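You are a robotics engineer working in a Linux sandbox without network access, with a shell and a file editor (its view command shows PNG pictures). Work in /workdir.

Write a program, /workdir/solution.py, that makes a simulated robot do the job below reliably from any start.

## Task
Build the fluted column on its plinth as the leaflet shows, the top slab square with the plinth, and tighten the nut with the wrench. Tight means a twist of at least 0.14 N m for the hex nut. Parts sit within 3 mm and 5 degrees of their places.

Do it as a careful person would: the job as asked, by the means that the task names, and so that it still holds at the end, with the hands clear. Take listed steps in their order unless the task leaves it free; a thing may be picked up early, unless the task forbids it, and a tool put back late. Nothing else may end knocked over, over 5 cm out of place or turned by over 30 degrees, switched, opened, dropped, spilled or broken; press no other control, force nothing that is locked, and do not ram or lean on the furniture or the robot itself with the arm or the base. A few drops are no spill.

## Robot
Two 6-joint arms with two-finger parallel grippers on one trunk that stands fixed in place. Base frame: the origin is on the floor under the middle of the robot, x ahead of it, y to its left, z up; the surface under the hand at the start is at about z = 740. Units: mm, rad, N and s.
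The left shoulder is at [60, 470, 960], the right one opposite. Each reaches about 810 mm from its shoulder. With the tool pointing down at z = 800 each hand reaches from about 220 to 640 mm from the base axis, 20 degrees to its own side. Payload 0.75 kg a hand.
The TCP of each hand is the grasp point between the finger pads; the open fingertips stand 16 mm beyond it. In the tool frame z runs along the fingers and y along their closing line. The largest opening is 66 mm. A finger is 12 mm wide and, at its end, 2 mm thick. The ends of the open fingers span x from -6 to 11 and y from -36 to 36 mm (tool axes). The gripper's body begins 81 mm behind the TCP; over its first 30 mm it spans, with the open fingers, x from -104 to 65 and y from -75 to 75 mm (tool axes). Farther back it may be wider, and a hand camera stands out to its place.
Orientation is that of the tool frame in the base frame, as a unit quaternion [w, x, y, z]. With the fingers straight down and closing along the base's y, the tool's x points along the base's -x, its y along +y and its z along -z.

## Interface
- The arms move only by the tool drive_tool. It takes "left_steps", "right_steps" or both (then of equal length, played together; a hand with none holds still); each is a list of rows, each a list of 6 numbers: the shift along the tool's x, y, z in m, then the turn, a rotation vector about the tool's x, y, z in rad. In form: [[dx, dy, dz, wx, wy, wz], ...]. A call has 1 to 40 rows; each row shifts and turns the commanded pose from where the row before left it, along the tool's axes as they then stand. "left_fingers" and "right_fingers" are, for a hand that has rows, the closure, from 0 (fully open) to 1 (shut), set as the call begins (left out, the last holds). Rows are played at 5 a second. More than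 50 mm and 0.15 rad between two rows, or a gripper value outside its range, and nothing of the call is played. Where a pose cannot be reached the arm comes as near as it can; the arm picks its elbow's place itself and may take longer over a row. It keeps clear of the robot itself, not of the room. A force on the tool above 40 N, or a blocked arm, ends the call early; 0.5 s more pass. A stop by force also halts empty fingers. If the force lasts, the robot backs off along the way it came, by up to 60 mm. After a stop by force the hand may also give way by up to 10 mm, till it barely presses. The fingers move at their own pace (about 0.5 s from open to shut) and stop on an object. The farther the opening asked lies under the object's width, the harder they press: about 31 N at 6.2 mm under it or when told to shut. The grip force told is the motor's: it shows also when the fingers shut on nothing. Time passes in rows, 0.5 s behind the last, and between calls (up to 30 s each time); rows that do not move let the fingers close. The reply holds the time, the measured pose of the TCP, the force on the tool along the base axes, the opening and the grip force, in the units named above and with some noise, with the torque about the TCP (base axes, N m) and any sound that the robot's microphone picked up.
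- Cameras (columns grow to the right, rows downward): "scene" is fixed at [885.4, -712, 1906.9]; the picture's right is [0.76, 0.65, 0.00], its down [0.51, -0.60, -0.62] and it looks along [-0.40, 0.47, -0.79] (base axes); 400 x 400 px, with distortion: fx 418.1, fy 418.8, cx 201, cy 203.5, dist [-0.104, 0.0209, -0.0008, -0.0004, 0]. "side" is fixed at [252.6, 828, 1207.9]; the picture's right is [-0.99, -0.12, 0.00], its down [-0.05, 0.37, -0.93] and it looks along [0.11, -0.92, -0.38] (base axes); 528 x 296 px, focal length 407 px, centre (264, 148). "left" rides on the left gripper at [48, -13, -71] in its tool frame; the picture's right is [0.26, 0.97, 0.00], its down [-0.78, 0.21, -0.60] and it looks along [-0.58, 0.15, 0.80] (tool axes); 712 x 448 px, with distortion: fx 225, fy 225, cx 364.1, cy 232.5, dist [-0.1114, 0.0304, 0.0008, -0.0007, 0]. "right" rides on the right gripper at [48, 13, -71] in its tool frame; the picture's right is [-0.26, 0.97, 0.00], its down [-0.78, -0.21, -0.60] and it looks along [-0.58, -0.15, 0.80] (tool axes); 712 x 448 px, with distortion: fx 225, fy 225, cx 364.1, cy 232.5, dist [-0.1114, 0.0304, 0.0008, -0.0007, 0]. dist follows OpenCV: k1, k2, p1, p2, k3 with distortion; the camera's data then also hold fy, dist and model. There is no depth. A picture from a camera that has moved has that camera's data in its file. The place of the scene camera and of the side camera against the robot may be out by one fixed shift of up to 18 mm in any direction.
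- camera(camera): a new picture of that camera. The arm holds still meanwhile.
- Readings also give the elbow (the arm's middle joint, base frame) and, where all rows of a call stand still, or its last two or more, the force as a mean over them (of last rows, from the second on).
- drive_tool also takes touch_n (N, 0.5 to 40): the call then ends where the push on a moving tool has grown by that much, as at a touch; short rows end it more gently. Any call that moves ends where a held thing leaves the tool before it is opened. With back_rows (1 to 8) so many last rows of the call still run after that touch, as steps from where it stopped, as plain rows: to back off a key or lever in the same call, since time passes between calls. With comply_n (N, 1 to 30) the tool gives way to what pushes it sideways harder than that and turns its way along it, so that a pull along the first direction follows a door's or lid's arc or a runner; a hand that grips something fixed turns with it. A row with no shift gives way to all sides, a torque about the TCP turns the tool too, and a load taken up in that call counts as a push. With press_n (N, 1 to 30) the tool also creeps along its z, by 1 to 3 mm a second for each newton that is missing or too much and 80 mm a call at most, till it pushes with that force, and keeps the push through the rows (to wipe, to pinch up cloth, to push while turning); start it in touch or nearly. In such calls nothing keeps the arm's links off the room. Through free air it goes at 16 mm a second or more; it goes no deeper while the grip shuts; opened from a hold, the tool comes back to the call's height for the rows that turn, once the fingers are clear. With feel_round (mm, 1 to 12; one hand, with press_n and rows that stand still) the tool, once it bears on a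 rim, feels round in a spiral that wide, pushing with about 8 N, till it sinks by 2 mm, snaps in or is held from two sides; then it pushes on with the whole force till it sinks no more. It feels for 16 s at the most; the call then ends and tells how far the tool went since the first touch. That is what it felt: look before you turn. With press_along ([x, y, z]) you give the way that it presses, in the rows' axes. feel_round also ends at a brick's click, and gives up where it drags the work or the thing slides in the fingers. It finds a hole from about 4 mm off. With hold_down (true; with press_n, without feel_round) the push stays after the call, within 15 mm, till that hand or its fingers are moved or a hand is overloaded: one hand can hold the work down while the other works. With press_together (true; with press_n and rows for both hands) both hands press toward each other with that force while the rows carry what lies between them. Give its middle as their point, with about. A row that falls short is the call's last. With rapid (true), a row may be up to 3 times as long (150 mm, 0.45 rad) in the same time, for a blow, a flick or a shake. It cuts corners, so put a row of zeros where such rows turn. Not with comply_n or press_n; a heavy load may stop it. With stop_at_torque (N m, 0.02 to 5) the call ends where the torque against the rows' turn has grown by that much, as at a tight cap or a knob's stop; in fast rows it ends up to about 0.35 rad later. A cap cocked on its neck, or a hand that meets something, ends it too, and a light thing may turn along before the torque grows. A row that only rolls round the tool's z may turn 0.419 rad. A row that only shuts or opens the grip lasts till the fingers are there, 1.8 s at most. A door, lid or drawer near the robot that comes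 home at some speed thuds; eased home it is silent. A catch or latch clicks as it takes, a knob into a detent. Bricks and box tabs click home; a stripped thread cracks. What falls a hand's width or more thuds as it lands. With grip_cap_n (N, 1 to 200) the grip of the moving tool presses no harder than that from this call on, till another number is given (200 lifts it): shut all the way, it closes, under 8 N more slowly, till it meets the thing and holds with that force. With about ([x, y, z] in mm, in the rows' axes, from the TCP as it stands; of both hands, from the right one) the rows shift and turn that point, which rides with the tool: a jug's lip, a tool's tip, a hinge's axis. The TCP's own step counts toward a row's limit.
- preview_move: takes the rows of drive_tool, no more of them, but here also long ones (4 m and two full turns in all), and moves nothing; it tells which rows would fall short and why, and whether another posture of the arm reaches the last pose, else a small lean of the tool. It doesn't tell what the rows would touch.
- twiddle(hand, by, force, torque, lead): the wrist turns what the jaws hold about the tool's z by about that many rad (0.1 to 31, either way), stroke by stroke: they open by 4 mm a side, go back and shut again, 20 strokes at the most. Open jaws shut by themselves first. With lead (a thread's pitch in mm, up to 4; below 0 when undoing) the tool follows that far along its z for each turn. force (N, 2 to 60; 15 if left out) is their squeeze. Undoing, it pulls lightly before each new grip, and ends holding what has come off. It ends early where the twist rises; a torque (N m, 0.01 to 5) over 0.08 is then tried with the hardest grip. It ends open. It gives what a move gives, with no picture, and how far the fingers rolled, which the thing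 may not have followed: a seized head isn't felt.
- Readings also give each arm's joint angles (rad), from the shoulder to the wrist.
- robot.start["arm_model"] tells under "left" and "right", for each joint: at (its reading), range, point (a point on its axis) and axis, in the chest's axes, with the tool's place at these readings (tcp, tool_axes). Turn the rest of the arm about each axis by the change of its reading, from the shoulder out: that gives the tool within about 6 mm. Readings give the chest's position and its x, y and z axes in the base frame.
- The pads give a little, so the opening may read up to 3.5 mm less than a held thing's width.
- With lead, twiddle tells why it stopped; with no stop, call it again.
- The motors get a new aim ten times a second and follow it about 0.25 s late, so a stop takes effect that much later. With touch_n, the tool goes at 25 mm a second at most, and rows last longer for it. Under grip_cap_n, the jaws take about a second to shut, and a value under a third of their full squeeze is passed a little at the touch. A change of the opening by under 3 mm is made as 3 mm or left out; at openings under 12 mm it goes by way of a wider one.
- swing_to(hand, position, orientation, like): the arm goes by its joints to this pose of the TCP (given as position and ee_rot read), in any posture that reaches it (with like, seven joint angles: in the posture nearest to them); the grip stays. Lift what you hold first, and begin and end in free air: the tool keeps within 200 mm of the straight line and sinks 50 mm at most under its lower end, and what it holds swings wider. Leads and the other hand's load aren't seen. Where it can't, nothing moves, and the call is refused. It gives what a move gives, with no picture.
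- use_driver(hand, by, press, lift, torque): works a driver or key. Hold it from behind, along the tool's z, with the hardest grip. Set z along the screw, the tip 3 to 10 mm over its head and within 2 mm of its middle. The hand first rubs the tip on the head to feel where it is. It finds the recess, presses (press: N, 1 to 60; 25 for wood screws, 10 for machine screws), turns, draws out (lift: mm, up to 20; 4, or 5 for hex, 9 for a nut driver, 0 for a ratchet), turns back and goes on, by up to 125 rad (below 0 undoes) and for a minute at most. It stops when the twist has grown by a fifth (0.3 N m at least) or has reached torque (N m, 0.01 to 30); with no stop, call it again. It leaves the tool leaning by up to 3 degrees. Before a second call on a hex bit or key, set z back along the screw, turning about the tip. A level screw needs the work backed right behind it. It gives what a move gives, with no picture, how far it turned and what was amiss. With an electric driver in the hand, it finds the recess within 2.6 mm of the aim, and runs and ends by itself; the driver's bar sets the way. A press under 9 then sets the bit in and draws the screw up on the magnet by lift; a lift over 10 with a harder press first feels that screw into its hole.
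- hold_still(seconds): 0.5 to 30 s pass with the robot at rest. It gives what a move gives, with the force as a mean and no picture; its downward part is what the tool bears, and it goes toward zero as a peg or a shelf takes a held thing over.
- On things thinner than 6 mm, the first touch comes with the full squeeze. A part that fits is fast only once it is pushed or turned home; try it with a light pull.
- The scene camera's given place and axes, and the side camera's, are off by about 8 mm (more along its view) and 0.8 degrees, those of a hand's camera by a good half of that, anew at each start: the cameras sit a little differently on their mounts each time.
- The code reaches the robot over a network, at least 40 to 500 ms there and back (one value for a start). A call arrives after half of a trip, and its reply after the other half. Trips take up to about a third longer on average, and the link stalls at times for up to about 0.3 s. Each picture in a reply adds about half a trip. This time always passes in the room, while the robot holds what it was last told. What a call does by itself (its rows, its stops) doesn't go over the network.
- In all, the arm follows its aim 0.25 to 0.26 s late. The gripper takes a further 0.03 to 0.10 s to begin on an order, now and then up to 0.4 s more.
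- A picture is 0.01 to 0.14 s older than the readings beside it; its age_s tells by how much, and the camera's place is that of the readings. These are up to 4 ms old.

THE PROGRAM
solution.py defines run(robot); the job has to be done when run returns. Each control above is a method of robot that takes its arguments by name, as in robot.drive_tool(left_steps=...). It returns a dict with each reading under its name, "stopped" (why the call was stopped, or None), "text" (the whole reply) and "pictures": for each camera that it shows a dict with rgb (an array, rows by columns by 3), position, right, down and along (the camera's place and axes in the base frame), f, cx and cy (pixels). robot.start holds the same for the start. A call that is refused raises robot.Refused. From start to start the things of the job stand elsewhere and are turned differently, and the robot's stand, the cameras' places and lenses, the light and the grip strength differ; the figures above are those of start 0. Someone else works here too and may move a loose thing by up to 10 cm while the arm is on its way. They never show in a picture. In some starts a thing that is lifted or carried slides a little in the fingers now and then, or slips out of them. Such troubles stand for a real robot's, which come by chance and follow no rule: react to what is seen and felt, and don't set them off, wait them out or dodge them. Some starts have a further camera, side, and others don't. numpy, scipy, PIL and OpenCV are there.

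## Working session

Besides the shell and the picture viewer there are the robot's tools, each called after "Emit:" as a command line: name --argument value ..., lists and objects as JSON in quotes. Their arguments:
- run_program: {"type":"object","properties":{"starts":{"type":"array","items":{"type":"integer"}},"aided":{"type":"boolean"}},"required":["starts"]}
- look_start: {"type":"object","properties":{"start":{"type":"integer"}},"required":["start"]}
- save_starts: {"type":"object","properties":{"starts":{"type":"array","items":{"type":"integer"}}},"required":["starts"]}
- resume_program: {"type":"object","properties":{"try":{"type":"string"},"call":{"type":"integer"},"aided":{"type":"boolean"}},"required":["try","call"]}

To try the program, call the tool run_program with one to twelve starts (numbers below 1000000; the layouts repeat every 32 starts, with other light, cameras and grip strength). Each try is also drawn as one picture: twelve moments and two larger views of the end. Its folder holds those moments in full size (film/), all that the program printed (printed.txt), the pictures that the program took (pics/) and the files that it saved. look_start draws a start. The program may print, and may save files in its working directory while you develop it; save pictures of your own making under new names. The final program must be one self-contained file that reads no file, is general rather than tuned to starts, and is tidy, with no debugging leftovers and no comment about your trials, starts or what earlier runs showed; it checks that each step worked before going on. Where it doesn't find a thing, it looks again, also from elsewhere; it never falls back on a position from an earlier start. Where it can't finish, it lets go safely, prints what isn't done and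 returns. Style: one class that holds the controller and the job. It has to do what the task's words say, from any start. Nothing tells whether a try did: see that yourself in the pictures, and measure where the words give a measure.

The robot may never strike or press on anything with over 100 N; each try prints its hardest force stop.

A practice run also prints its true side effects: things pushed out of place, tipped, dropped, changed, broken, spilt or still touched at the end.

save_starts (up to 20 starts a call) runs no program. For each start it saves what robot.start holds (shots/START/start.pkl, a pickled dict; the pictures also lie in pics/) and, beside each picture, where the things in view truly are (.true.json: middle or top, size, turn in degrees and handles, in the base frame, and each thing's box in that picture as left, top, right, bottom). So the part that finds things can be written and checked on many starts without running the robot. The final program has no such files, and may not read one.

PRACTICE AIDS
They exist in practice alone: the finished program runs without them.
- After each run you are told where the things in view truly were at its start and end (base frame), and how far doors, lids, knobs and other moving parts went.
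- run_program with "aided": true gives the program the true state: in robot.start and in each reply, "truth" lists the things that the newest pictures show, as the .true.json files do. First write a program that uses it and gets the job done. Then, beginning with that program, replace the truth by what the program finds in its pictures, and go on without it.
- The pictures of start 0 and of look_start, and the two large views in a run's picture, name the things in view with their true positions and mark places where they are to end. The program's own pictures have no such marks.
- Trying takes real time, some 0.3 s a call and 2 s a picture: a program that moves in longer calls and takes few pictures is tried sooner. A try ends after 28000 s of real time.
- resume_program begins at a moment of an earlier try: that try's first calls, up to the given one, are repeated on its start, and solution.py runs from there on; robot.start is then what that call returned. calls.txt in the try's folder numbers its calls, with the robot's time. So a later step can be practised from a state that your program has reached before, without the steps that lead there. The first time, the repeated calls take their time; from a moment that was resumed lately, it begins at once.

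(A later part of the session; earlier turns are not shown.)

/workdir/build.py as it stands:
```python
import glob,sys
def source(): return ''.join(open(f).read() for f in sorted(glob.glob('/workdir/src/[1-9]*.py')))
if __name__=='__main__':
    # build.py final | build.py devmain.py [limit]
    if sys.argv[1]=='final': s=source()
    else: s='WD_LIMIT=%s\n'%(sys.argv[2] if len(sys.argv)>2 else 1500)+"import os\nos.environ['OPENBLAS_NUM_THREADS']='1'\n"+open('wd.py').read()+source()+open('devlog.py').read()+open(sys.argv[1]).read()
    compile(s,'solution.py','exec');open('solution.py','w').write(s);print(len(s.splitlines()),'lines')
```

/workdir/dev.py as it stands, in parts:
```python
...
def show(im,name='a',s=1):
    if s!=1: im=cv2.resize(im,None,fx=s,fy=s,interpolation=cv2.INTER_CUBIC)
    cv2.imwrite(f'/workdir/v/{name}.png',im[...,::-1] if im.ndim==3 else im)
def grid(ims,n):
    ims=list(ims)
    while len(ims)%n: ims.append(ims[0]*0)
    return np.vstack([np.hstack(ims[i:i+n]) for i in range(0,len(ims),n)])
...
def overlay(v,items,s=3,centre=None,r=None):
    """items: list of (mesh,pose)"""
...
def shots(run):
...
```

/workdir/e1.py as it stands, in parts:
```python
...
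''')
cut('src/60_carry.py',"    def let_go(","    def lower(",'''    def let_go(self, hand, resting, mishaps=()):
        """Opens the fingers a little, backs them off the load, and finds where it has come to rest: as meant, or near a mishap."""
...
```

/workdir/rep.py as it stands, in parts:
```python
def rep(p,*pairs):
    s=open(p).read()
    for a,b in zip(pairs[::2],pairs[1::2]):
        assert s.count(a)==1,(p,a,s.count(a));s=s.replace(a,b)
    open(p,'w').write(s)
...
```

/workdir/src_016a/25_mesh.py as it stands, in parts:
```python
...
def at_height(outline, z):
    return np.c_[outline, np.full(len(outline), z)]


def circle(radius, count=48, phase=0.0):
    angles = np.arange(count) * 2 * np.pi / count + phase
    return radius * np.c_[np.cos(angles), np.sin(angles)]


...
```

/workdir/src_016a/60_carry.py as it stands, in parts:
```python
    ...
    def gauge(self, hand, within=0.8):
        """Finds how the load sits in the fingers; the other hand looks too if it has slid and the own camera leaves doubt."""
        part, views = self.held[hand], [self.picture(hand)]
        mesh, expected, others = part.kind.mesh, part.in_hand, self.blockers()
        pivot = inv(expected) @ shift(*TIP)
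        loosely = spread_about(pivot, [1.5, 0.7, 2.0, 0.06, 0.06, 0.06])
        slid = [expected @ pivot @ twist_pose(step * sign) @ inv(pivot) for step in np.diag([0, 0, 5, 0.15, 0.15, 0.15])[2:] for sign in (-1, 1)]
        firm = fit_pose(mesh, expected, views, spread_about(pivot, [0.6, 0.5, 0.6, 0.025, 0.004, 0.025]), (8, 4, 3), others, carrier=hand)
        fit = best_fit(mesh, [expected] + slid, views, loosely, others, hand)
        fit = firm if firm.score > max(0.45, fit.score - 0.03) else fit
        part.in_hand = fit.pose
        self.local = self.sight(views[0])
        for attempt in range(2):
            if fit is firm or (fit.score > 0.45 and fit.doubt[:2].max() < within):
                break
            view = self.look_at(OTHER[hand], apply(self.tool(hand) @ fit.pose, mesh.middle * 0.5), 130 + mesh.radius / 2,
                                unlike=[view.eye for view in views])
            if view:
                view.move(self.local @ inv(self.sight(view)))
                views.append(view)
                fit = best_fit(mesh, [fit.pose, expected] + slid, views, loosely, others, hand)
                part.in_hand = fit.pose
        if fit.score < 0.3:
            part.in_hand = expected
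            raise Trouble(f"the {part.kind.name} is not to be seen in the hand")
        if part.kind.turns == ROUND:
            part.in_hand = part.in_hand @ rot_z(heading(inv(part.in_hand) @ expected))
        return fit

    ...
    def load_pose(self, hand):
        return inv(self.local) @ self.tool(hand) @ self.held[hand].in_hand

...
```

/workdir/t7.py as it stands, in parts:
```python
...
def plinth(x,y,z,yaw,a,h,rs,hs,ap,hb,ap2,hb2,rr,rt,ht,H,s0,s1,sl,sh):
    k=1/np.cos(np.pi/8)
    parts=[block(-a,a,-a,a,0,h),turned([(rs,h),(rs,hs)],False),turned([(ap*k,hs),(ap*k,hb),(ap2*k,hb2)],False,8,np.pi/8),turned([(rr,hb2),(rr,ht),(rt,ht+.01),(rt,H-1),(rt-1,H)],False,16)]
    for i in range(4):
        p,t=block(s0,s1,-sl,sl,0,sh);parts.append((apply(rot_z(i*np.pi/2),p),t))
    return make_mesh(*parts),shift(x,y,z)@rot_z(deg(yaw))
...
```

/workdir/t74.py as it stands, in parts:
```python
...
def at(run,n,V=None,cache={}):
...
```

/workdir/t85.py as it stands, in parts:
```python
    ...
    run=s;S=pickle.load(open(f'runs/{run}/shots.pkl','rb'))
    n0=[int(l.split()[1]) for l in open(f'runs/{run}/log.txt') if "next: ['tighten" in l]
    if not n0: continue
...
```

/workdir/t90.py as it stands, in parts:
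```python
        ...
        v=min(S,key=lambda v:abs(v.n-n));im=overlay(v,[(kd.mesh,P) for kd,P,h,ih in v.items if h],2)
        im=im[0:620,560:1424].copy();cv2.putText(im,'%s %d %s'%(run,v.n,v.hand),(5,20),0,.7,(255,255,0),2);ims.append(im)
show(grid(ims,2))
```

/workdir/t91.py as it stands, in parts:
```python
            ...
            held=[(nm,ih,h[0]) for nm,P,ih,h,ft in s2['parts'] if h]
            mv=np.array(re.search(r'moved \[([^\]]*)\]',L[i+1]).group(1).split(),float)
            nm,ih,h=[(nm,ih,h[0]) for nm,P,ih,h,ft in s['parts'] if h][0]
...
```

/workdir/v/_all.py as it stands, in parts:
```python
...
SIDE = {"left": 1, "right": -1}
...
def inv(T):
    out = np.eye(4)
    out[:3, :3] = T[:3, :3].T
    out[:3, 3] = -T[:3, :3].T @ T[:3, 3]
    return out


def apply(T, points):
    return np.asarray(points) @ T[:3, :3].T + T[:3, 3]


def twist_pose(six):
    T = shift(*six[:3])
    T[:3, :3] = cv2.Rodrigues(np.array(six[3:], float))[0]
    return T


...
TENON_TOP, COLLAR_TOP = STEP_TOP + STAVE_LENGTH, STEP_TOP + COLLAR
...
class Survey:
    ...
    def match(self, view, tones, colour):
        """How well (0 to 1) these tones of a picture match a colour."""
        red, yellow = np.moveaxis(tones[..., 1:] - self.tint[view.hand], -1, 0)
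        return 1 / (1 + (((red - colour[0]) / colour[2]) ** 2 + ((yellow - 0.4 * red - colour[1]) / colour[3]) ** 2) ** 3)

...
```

View /workdir/v/a.png

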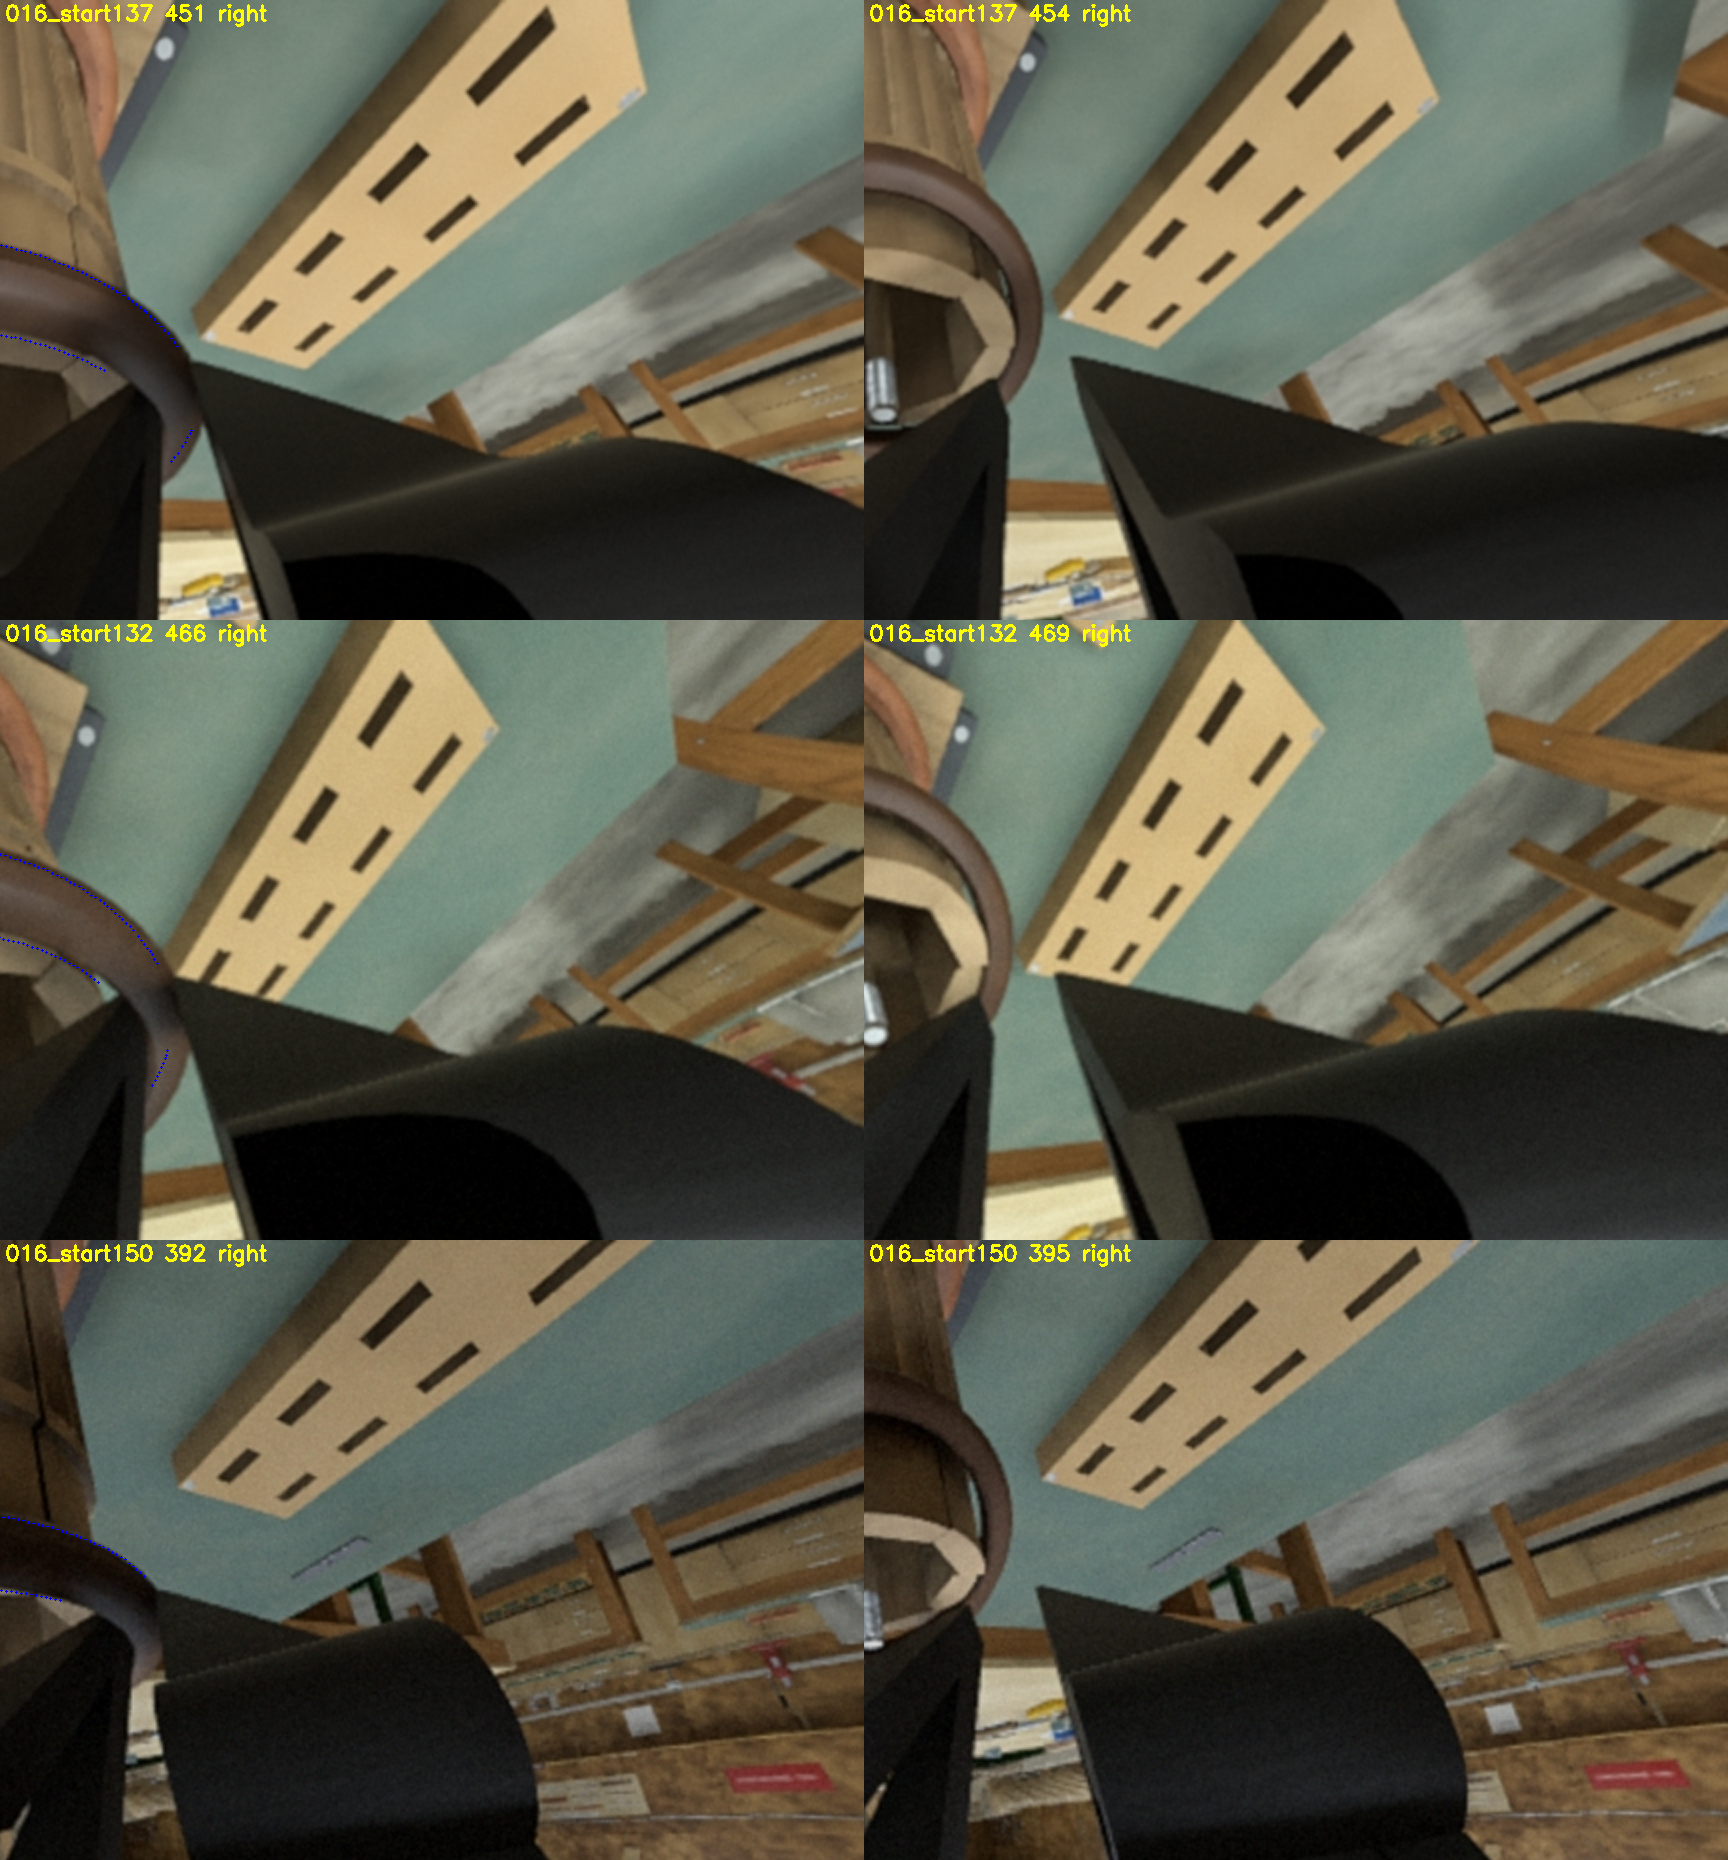

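```bash
cd /workdir && cat > t92.py <<'E'
from dev import *
ims=[]
for a in sys.argv[1:]:
    run,ns=a.split(':');S=shots(run)
    for n in map(int,ns.split(',')):
        v=min(S,key=lambda v:abs(v.n-n));im=cv2.resize(v.rgb,None,fx=4,fy=4,interpolation=cv2.INTER_CUBIC)
        im=(255*(im/255.)**0.6).astype(np.uint8)
        im=im[400:1060,1380:2420].copy();cv2.putText(im,'%s %d %s'%(run,v.n,v.hand),(5,20),0,.7,(255,255,0),2);ims.append(im)
show(grid(ims,2))
E
python3 t92.py 016_start143:319,327 016_start144:301,307
```

```text
(no output)
```

View /workdir/v/a.png

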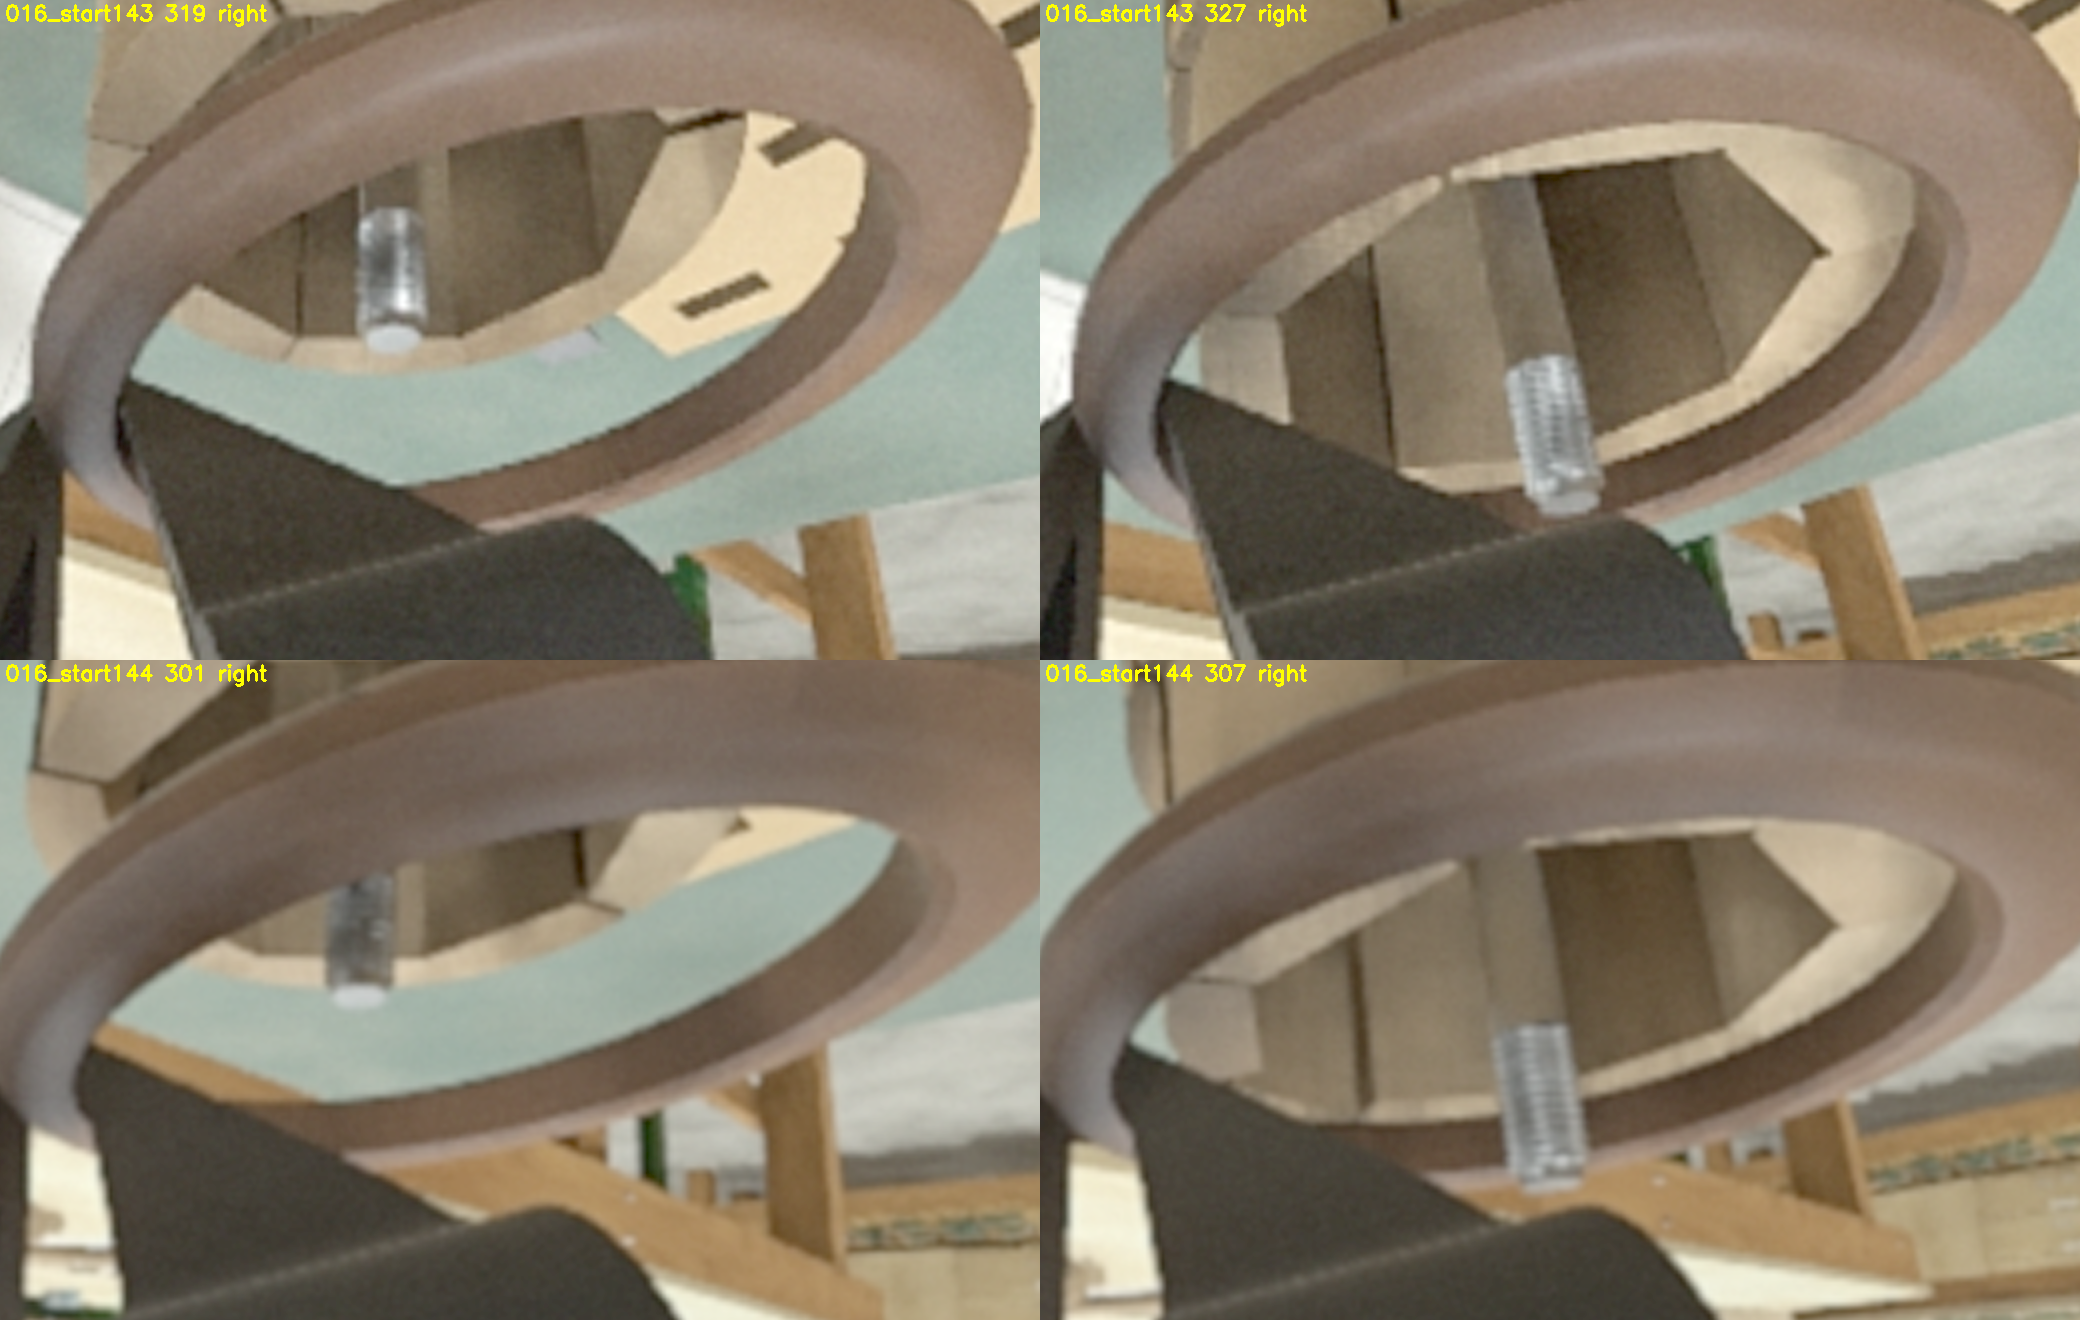

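```bash
cd /workdir && cat src/25_mesh.py | sed -n 60,211p
```

```text
def hidden_by(mesh, pose, eye, points, slack=1.2):
    """Which points (base frame) the mesh at this pose hides from the eye."""
    back = inv(pose)
    eye, rays = apply(back, eye), apply(back, points) - apply(back, eye)
    lengths = np.linalg.norm(rays, axis=1)
    near = np.linalg.norm(np.cross(rays, mesh.middle - eye), axis=1) < mesh.radius * lengths
    hidden = np.zeros(len(points), bool)
    if near.any():
        a, b, c = (mesh.points[mesh.triangles] - eye).transpose(1, 0, 2)
        facing = (a * mesh.normals).sum(1) < 0
        a, b, c, normals, rays = a[facing], b[facing], c[facing], mesh.normals[facing], rays[near]
        through = (rays @ np.cross(a, b).T <= 0) & (rays @ np.cross(b, c).T <= 0) & (rays @ np.cross(c, a).T <= 0)
        before = (rays @ normals.T) * (1 - slack / lengths[near])[:, None] < (a * normals).sum(1)
        hidden[near] = (through & before).any(1)
    return hidden


def visible_edges(view, mesh, pose, spacing=4.0, blockers=()):
    """Points (the mesh's axes) about spacing pixels apart on the outline and the creases that the view shows."""
    eye = apply(inv(pose), view.eye)
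    start, stop = mesh.points[mesh.edges[:, 0]], mesh.points[mesh.edges[:, 1]]
    facing = np.einsum("nkj,nj->nk", mesh.normals[mesh.sides], unit(eye - start))
    outline = (facing[:, 0] > 0) != (facing[:, 1] > 0)
    chosen = np.nonzero(outline | (mesh.sharp & (facing.min(1) > 0.08)))[0]
    pixels = view.project(apply(pose, mesh.points))
    lengths = np.minimum(np.linalg.norm(np.diff(pixels[mesh.edges[chosen]], axis=1)[:, 0], axis=1), 900) / spacing
    ends = np.cumsum(lengths)
    marks = np.arange(0.5, ends[-1] if len(ends) else 0)
    index = np.searchsorted(ends, marks)
    edge, share = chosen[index], 1 - (ends[index] - marks) / lengths[index]
    points = start[edge] + (stop - start)[edge] * share[:, None]
    world = apply(pose, points)
    pixels = view.project(world)
    keep = view.shows(pixels, 4)
    for other, place in [(mesh, pose)] + list(blockers):
        keep[keep] = ~hidden_by(other, place, view.eye, world[keep])
    edge, share, points, world, pixels = edge[keep], share[keep], points[keep], world[keep], pixels[keep]
    along = unit(view.project(world + 0.5 * unit(stop - start)[edge] @ pose[:3, :3].T) - pixels)
    across = along[:, ::-1] * [1, -1]
    outward = view.project(world + 0.5 * mesh.normals[mesh.sides[edge]].sum(1) @ pose[:3, :3].T) - pixels
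    across *= np.where((across * outward).sum(1) < 0, -1, 1)[:, None]
    return Record(points=points, pixels=pixels, across=across, outline=outline[edge], edge=edge, share=share)


def sample(image, pixels):
    flat = np.ascontiguousarray(pixels.reshape(-1, 2), np.float32)
    padded = np.resize(flat, (-(-len(flat) // 512), 512, 2)) if len(flat) else np.zeros((1, 1, 2), np.float32)
    values = cv2.remap(image, padded, None, cv2.INTER_LINEAR, borderMode=cv2.BORDER_REPLICATE)
    return values.reshape(-1, *image.shape[2:])[:len(flat)].reshape(pixels.shape[:-1] + image.shape[2:])


def edge_profiles(view, edges, reach):
    """Strength (0 to 1) of the picture's edges across each point, every half pixel out to reach."""
    offsets = np.arange(-reach - 1, reach + 1.25, 0.5)
    along = edges.across[:, ::-1] * [1, -1]
    lines = edges.pixels[:, None] + edges.across[:, None] * offsets[:, None]
    colour = sum(sample(view.tones, lines + along[:, None] * step) for step in (-1.3, 0, 1.3)) / 3
    change = np.linalg.norm(colour[:, 4:] - colour[:, :-4], axis=2)
    return offsets[2:-2], change


def edge_candidates(view, edges, reach, count=4):
    """For each point the places (pixels across) and weights of the few clearest edges near it."""
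    offsets, change = edge_profiles(view, edges, reach)
    left, middle, right = change[:, :-2], change[:, 1:-1], change[:, 2:]
    peaks = np.where((middle > left) & (middle >= right), middle, 0)
    places = offsets[1:-1] + 0.25 * (right - left) / np.maximum(2 * middle - left - right, 1e-6) * (peaks > 0)
    best = np.argsort(-peaks, axis=1)[:, :count]
    strength = np.take_along_axis(peaks, best, 1) ** 2
    return np.take_along_axis(places, best, 1), strength / (strength + CLEAR_EDGE ** 2)


CLEAR_EDGE = 0.09


def nearest_edges(places, weights, predicted, spread):
    """Soft choice among each point's candidates: the miss in pixels and how much it counts."""
    miss = places - predicted[:, None]
    belief = weights * np.exp(-0.5 * (miss / spread) ** 2)
    total = belief.sum(1)
    return (belief * miss).sum(1) / (total + 1e-9), total / (total + 0.25), belief.max(1)


def fit_pose(mesh, pose, views, spread, reaches=(6, 3), blockers=(), spacing=4.0, carrier=None):
    """Moves the mesh until its edges lie on the pictures' edges.

    spread: how far (mm, rad, in the mesh's own axes) the pose may be off, or a matrix of six such ways.
    With a carrier, the pose is in that hand's axes.
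    The score (0 to 1) is the share of its visible edges that the pictures bear out."""
    spread, spacing = np.diag(spread) if np.ndim(spread) == 1 else spread, min(spacing, mesh.radius / 5)
    change, score, normal, count = np.zeros(6), 0.0, np.eye(6), 0
    for reach in reaches:
        slopes, places, weights = [], [], []
        for view in views:
            here = (view.tools[carrier] if carrier else np.eye(4)) @ pose @ twist_pose(spread @ change)
            other = OTHER[view.hand]
            edges = visible_edges(view, mesh, here, spacing, [*blockers, (hand_mesh(round(view.widths[other])), view.tools[other])])
            if len(edges.points):
                moved = [view.project(apply(here, edges.points + 0.2 * axis)) - edges.pixels for axis in np.eye(3)]
                slope = np.einsum("knj,nj->nk", moved, edges.across) / 0.2
                slopes.append(np.c_[slope, np.cross(edges.points, slope)] @ spread)
                found = edge_candidates(view, edges, reach)
                places.append(found[0])
                weights.append(found[1])
        if not slopes:
            break
        slope, places, weights, step = np.vstack(slopes), np.vstack(places), np.vstack(weights), np.zeros(6)
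        for width in np.geomspace(reach * 0.55, max(0.7, reach * 0.2), 7):
            miss, counts, _ = nearest_edges(places, weights, slope @ step, width)
            weighted = slope.T * counts / (2.0 * width ** 2 + 1)
            normal = weighted @ slope + np.eye(6)
            step += np.linalg.solve(normal, weighted @ miss - change - step)
        change += step
        score, count = nearest_edges(places, weights, slope @ step, 0.9)[2].mean(), len(slope)
    return Record(pose=pose @ twist_pose(spread @ change), score=score, count=count,
                  doubt=np.sqrt(np.diag(spread @ np.linalg.inv(normal) @ spread.T)))


def spread_about(pivot, spread):
    """The matrix for fit_pose of a spread that is given in the axes of pivot, a pose in the mesh's own."""
    R, arm = pivot[:3, :3], np.cross(pivot[:3, 3], pivot[:3, :3].T).T
    return np.block([[R, arm], [np.zeros((3, 3)), R]]) * spread


def joined(things, pose):
    """One mesh, in the axes of this pose, of several (mesh, pose)."""
    return make_mesh(*[(apply(inv(pose) @ place, mesh.points), mesh.triangles) for mesh, place in things])


def best_fit(mesh, poses, views, spread, blockers=(), carrier=None):
    """The best of the fits that start from these poses."""
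    rough = [fit_pose(mesh, pose, views, spread, (12, 6, 3), blockers, 7.0, carrier) for pose in poses]
    return fit_pose(mesh, max(rough, key=lambda fit: fit.score).pose, views, spread, (4, 3), blockers, 4.0, carrier)


def fit_on_level(mesh, pose, views, across, up, tilt, yaw, reaches, blockers=(), spacing=4.0):
    """fit_pose with a spread in level axes about the mesh's middle."""
    pivot = inv(pose) @ shift(*apply(pose, mesh.middle))
    return fit_pose(mesh, pose, views, spread_about(pivot, [across, across, up, tilt, tilt, yaw]), reaches, blockers, spacing)


def levelled(mesh, pose, floor):
    """The nearest pose at which one of the mesh's axes is upright and its origin's level, or else its lowest point, is on the floor."""
    axis = np.abs(pose[2, :3]).argmax()
    T, lean = pose.copy(), np.cross(pose[:3, axis] * np.sign(pose[2, axis]), UP)
    T[:3, :3] = Rotation.from_rotvec(unit(lean) * np.arcsin(np.linalg.norm(lean))).as_matrix() @ pose[:3, :3]
    T[:3, 3] += apply(pose, mesh.middle) - apply(T, mesh.middle)
    return shift(z=floor - min(apply(T, mesh.points)[:, 2].min(), T[2, 3])) @ T


def is_level(pose):
    return np.abs(pose[2, :3]).max() > 0.9997
```

```bash
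cd /workdir && cat > t93.py <<'E'
from dev import *
ims=[]
for a in sys.argv[1:]:
    run,ns=a.split(':');S=shots(run);N=[v.n for v in S]
    for n in map(int,ns.split(',')):
        v=S[N.index(n)];nx=S[N.index(n)+1]
        h=[(kd,ih,h[0]) for kd,P,h,ih in v.items if h][0]
        import re
        l=[l for l in open(f'runs/{run}/log.txt') if re.match(r'\s*%d .*gauge'%n,l)][0];mv=np.array(re.search(r'moved \[([^\]]*)\]',l).group(1).split(),float)
        P=v.tools[h[2]]@h[1]@twist_pose(mv/[1,1,1,57.3,57.3,57.3])
        v.rgb=(255*(v.rgb/255.)**0.6).astype(np.uint8)
        im=overlay(v,[(h[0].mesh,P)],4)
        im=im[300:1060,1380:2420].copy();cv2.putText(im,'%s %d %s'%(run,v.n,v.hand),(5,20),0,.7,(255,255,0),2);ims.append(im)
show(grid(ims,2))
E
python3 t93.py 016_start143:319,327 016_start144:301,307
```

```text
(no output)
```

View /workdir/v/a.png

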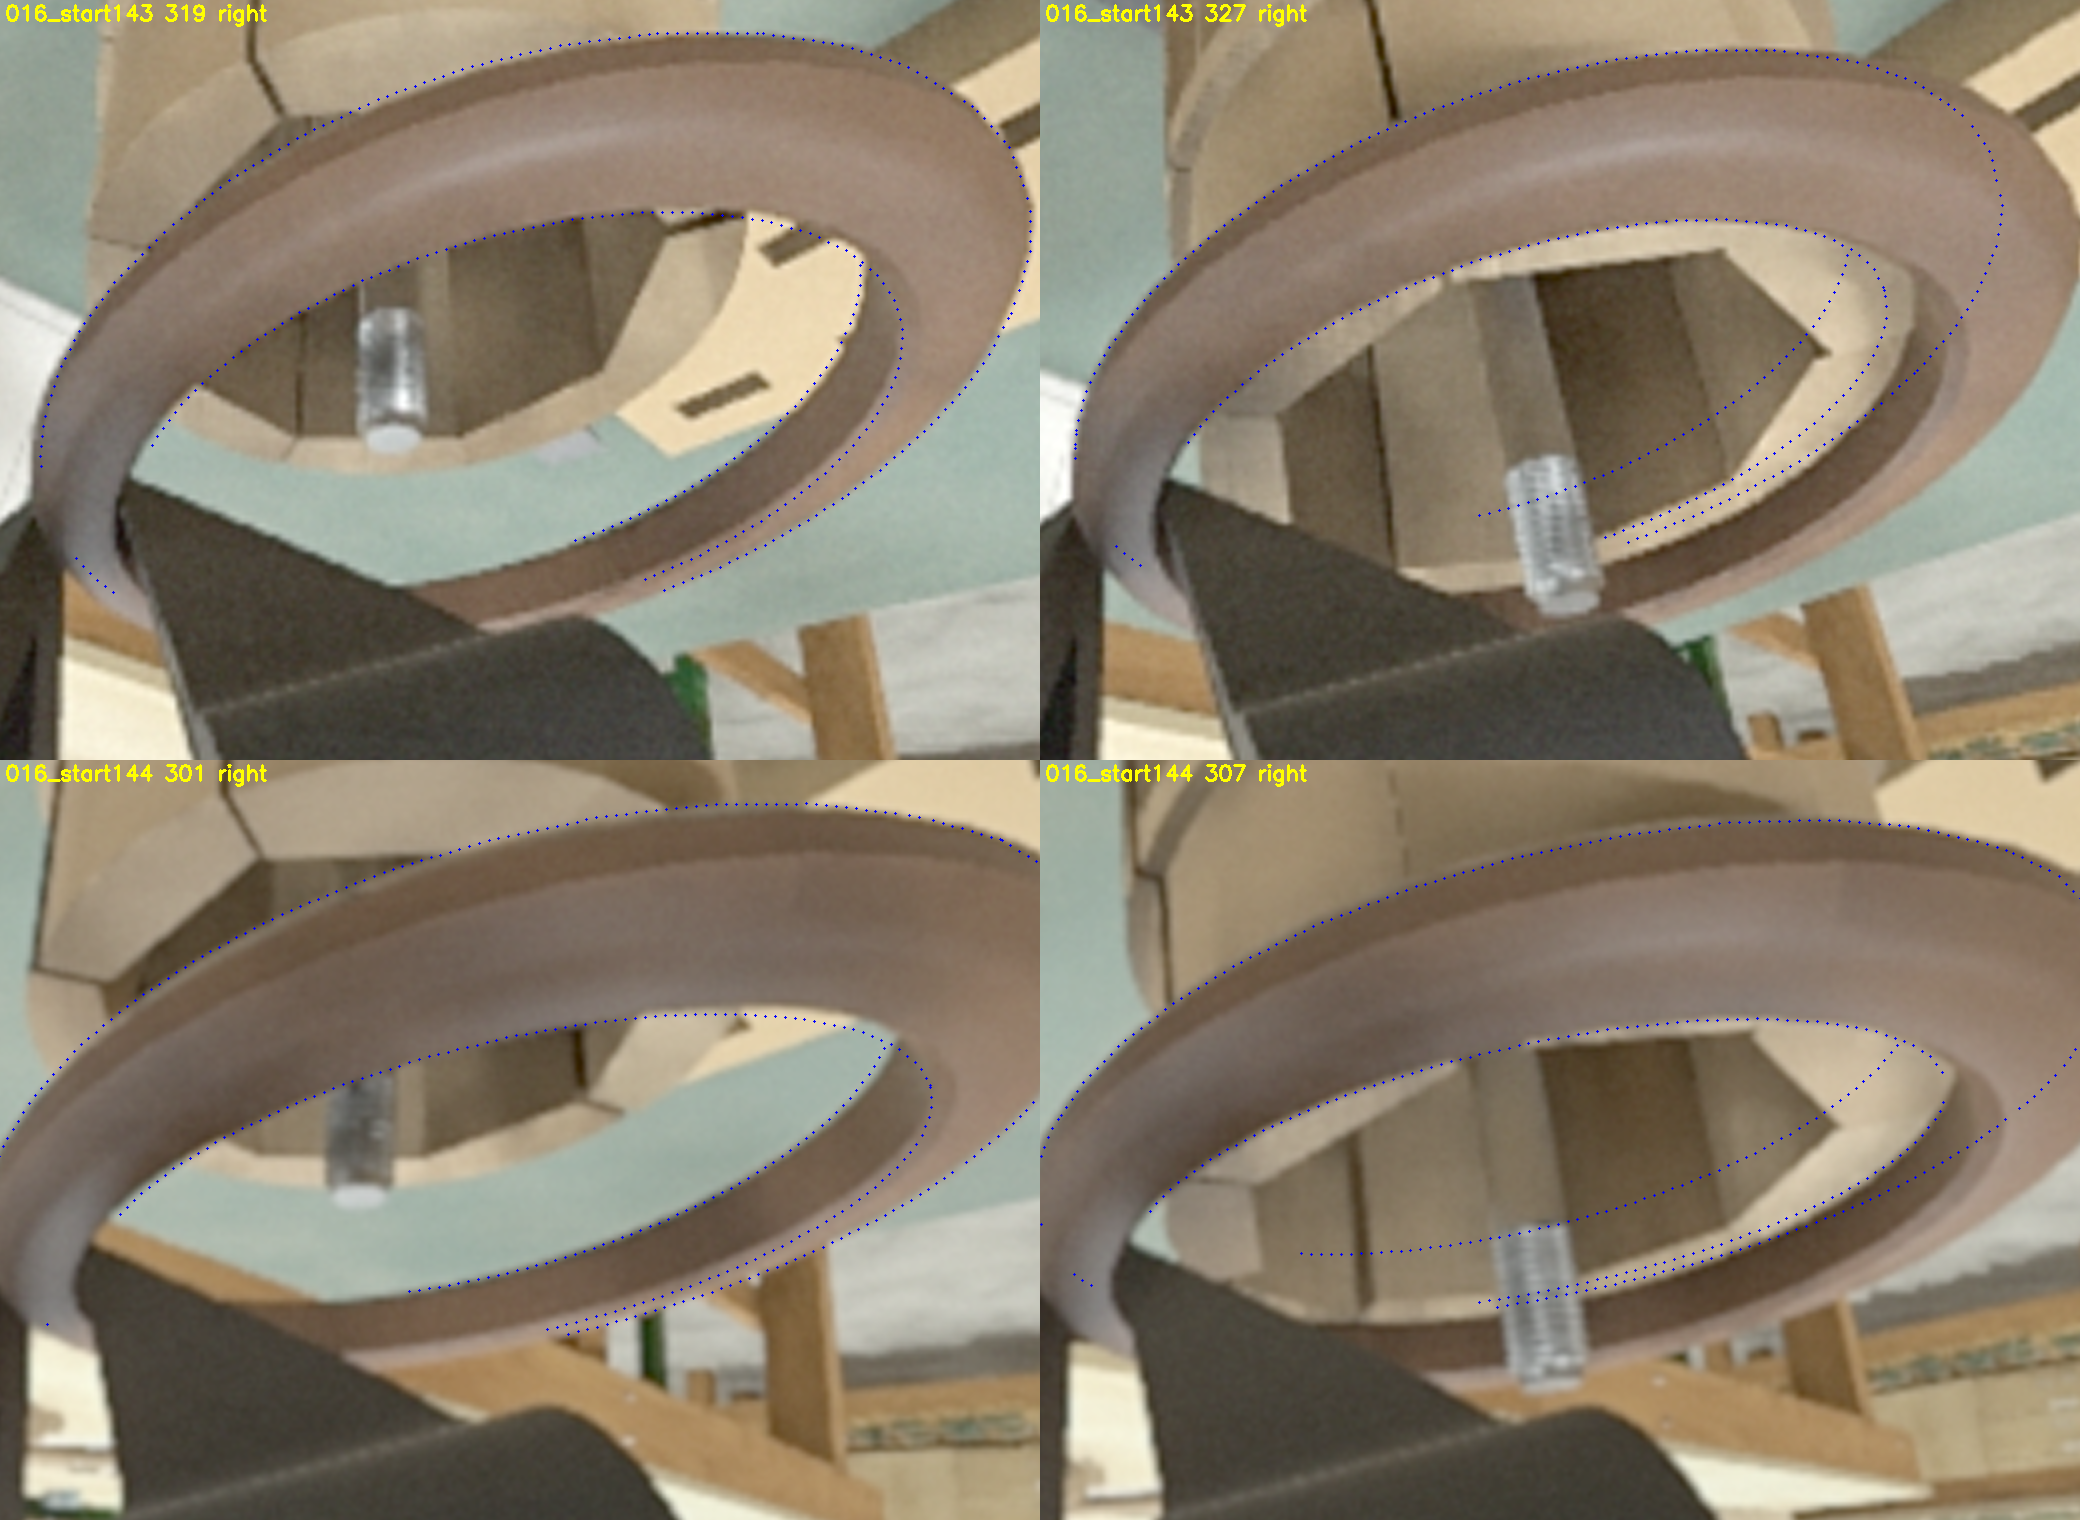

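```bash
cd /workdir && python3 - <<'E'
from rep import *
rep('src/25_mesh.py','''    The score (0 to 1) is the share of its visible edges that the pictures bear out."""''','''    The score (0 to 1) is the share of its visible edges that the pictures bear out; support also counts how many they are."""''')
rep('src/25_mesh.py','''score=score, count=count,
''','''score=score, count=count, support=(score - 0.2) * count,
''')
rep('src/25_mesh.py','max(rough, key=lambda fit: fit.score).pose','max(rough, key=lambda fit: fit.support).pose')
rep('src/60_carry.py','fit = firm if firm.score > max(0.45, fit.score - 0.03) else fit','fit = firm if firm.score > 0.45 and firm.support > 0.93 * fit.support else fit')
E
cat > t94.py <<'E'
from t74 import *
import re
class Stop(Exception): pass
for run in sorted(glob.glob('runs/016_*')):
    run=run[5:];L=open(f'runs/{run}/log.txt').read().split('\n')
    for i,l in enumerate(L):
        if ' guide ' in l and 'z183' in l and ' gauge ' in L[i+1]:
            n=int(L[i+1].split()[0])
            try: b,v=at(run,n)
            except ValueError: continue
            h=[h for h in SIDE if b.held[h]][0];b.picture=lambda hand:v;b.look_at=lambda *a,**k:None;b.tool=lambda hand:v.tools[hand]
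            pre=b.held[h].in_hand
            try: f=b.gauge(h)
            except Trouble: print(run,n,'unseen');continue
            P=b.load_pose(h);rim=apply(inv(b.plinth.pose)@P,at_height(circle(39.4,8),0))[:,2]-TENON_TOP
            print(run[-3:],n,b.held[h].kind.name[:4],'%.2f'%f.score,'rim',rim.round(1),'xy',(inv(b.plinth.pose)@P)[:2,3].round(1),'->',('AGAIN' if 'let_go' not in L[i+2] else 'ok' if re.search(r'tilt [0-3]$',L[i+2]) else 'FAIL'))
E
python3 t94.py
```

```text
132 449 neck 0.64 rim [-3.8 -4.6 -2.2  2.   5.5  6.3  3.9 -0.3] xy [0.5 0.3] -> AGAIN
132 455 neck 0.73 rim [-2.8 -4.9 -7.  -7.8 -7.  -5.  -2.9 -2. ] xy [-1.4  1.5] -> AGAIN
132 466 neck 0.70 rim [-3.8 -5.4 -7.2 -8.1 -7.6 -6.  -4.2 -3.3] xy [-1.9  1.9] -> FAIL
132 498 neck 0.52 rim [-5.6 -5.8 -6.8 -7.9 -8.6 -8.4 -7.5 -6.3] xy [ 0.8 -0.5] -> ok
132 532 flar 0.73 rim [-6.1 -6.8 -7.8 -8.6 -8.6 -7.9 -6.9 -6.1] xy [ 2.3 -1.5] -> ok
132 557 top  0.57 rim [-3.6 -4.2 -5.8 -7.3 -7.9 -7.3 -5.8 -4.2] xy [-1.4 -1.1] -> ok
135 315 neck 0.79 rim [ -5.8  -6.2  -7.7  -9.5 -10.5 -10.2  -8.6  -6.8] xy [-1.7  0.2] -> ok
135 361 flar 0.54 rim [ -5.9  -6.3  -7.7  -9.2 -10.   -9.6  -8.2  -6.6] xy [-2.7  1.3] -> ok
135 382 top  0.65 rim [-4.3 -5.2 -6.9 -8.4 -8.8 -7.9 -6.3 -4.8] xy [-1.  -0.4] -> ok
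137 451 neck 0.63 rim [-6.5 -6.8 -6.6 -6.1 -5.6 -5.4 -5.6 -6. ] xy [0.4 0.3] -> FAIL
137 543 neck 0.68 rim [-3.  -4.9 -5.3 -3.9 -1.7  0.2  0.6 -0.7] xy [2.1 2.3] -> AGAIN
137 552 neck 0.70 rim [ -3.1  -7.2 -10.   -9.8  -6.7  -2.6   0.2  -0. ] xy [1.2 1.4] -> AGAIN
137 563 neck 0.73 rim [-1.3  1.   0.8 -2.  -5.6 -7.9 -7.7 -4.9] xy [3.6 0.7] -> AGAIN
137 574 neck 0.74 rim [-2.7 -3.5 -5.1 -6.7 -7.2 -6.5 -4.9 -3.3] xy [1.8 1.3] -> ok
137 625 flar 0.49 rim [-2.7 -1.   0.4  0.6 -0.4 -2.1 -3.5 -3.8] xy [-1.5 -0.6] -> AGAIN
137 638 flar 0.47 rim [-2.8 -0.9  0.5  0.4 -1.  -3.  -4.3 -4.3] xy [-1.6  0.2] -> AGAIN
137 654 flar 0.72 rim [-4.6 -5.4 -6.8 -8.  -8.2 -7.4 -6.  -4.9] xy [ 1.1 -1.7] -> ok
137 679 top  0.54 rim [-3.8 -4.5 -6.  -7.4 -7.9 -7.1 -5.6 -4.2] xy [-1.5 -0.8] -> ok
138 439 neck 0.52 rim [-2.7 -3.2 -4.4 -5.6 -6.  -5.5 -4.3 -3.1] xy [ 0.8 -1.5] -> ok
138 473 flar 0.83 rim [ -8.4  -9.4 -11.  -12.3 -12.6 -11.7 -10.1  -8.8] xy [ 0.9 -2.1] -> ok
138 499 top  0.69 rim [-3.9 -4.9 -6.7 -8.4 -8.9 -7.9 -6.1 -4.4] xy [-1.7  0.2] -> ok
139 871 neck 0.60 rim [-5.5 -6.6 -7.8 -8.5 -8.2 -7.1 -5.9 -5.2] xy [0.9 0.6] -> ok
139 984 flar 0.72 rim [-3.5 -4.3 -5.4 -6.1 -6.  -5.2 -4.2 -3.5] xy [ 1.3 -2. ] -> ok
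139 1008 top  0.55 rim [-4.8 -5.2 -6.5 -8.1 -8.9 -8.6 -7.3 -5.7] xy [ 0.2 -0.9] -> ok
140 305 neck 0.57 rim [-5.9 -7.  -8.5 -9.4 -9.2 -8.1 -6.6 -5.7] xy [-0.2 -1.3] -> ok
140 332 flar 0.48 rim [-1.1 -2.  -3.7 -5.3 -5.9 -5.  -3.2 -1.6] xy [-2.4  0.3] -> AGAIN
140 338 flar 0.48 rim [-3.4 -4.2 -5.8 -7.4 -7.9 -7.1 -5.4 -3.9] xy [-3.   0.5] -> ok
140 368 top  0.56 rim [-3.1 -3.7 -4.3 -4.6 -4.4 -3.7 -3.1 -2.8] xy [-0.1  0.1] -> FAIL
140 390 top  0.61 rim [-3.2 -4.  -5.5 -6.8 -7.2 -6.4 -4.9 -3.5] xy [-1.2  0.5] -> ok
143 327 neck 0.59 rim [-3.2 -3.  -3.  -3.3 -3.6 -3.8 -3.8 -3.5] xy [ 1.5 -0.3] -> FAIL
143 349 neck 0.60 rim [-3.4 -2.2 -2.5 -4.2 -6.2 -7.4 -7.1 -5.4] xy [-2.1  2.9] -> FAIL
143 376 neck 0.78 rim [ 1.2  0.8 -0.1 -1.1 -1.5 -1.1 -0.1  0.8] xy [-3.5 -0.9] -> AGAIN
143 384 neck 0.84 rim [-3.7 -4.6 -6.3 -7.8 -8.3 -7.5 -5.8 -4.3] xy [-2.4 -0.5] -> ok
143 405 flar 0.48 rim [-2.3 -3.1 -5.  -6.9 -7.6 -6.8 -4.9 -3. ] xy [ 1.  -1.1] -> ok
143 424 top  0.55 rim [-5.6 -6.  -7.2 -8.5 -9.1 -8.7 -7.5 -6.2] xy [-1.4 -1. ] -> ok
144 307 neck 0.56 rim [ 2.   2.9  2.7  1.4 -0.2 -1.1 -0.8  0.5] xy [ 0.9 -5.1] -> FAIL
144 332 neck 0.62 rim [-2.  -1.7 -0.9 -0.   0.4  0.1 -0.7 -1.6] xy [-1.6  1.2] -> AGAIN
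144 344 neck 0.65 rim [-1.7 -3.8 -5.2 -5.  -3.5 -1.4 -0.1 -0.2] xy [-3.1  2.8] -> AGAIN
144 355 neck 0.70 rim [-1.5 -5.8 -9.1 -9.4 -6.7 -2.4  0.9  1.3] xy [-4.3  1.5] -> AGAIN
149 382 neck 0.54 rim [-1.5 -2.  -3.3 -4.6 -5.2 -4.7 -3.4 -2.1] xy [ 0.7 -2.5] -> ok
149 403 flar 0.46 rim [-3.2 -3.8 -5.3 -6.6 -7.1 -6.4 -5.  -3.6] xy [ 0.8 -2.4] -> ok
149 424 top  0.70 rim [-4.9 -5.5 -6.7 -8.  -8.5 -7.9 -6.7 -5.4] xy [-0.1 -0.3] -> ok
150 384 neck 0.61 rim [ 2.2  1.3 -0.5 -2.1 -2.6 -1.7  0.   1.7] xy [-0.4  1.6] -> AGAIN
150 392 neck 0.69 rim [-3.6 -4.3 -6.1 -8.1 -9.  -8.4 -6.5 -4.5] xy [-1.7  2.3] -> FAIL
150 422 neck 0.59 rim [-4.4 -4.1 -3.4 -2.7 -2.4 -2.8 -3.5 -4.1] xy [-0.1  0.6] -> FAIL
150 445 neck 0.53 rim [-2.5 -3.  -4.2 -5.3 -5.8 -5.3 -4.1 -3. ] xy [-1.9  1.1] -> ok
150 472 flar 0.58 rim [-2.9 -3.5 -5.1 -6.8 -7.6 -7.1 -5.4 -3.7] xy [-1.8  1.1] -> ok
150 493 top  0.65 rim [-4.8 -5.4 -6.7 -8.2 -8.8 -8.3 -6.9 -5.5] xy [-0.1 -0. ] -> ok
155 385 neck 0.68 rim [-4.4 -4.8 -5.5 -6.1 -6.2 -5.8 -5.1 -4.5] xy [-0.4  0.4] -> ok
155 409 flar 0.54 rim [ -6.7  -7.2  -8.4  -9.8 -10.4  -9.9  -8.6  -7.3] xy [-0.9  0.8] -> ok
155 432 top  0.55 rim [-3.4 -4.6 -6.2 -7.3 -7.3 -6.1 -4.5 -3.4] xy [0.5 0.6] -> ok
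```

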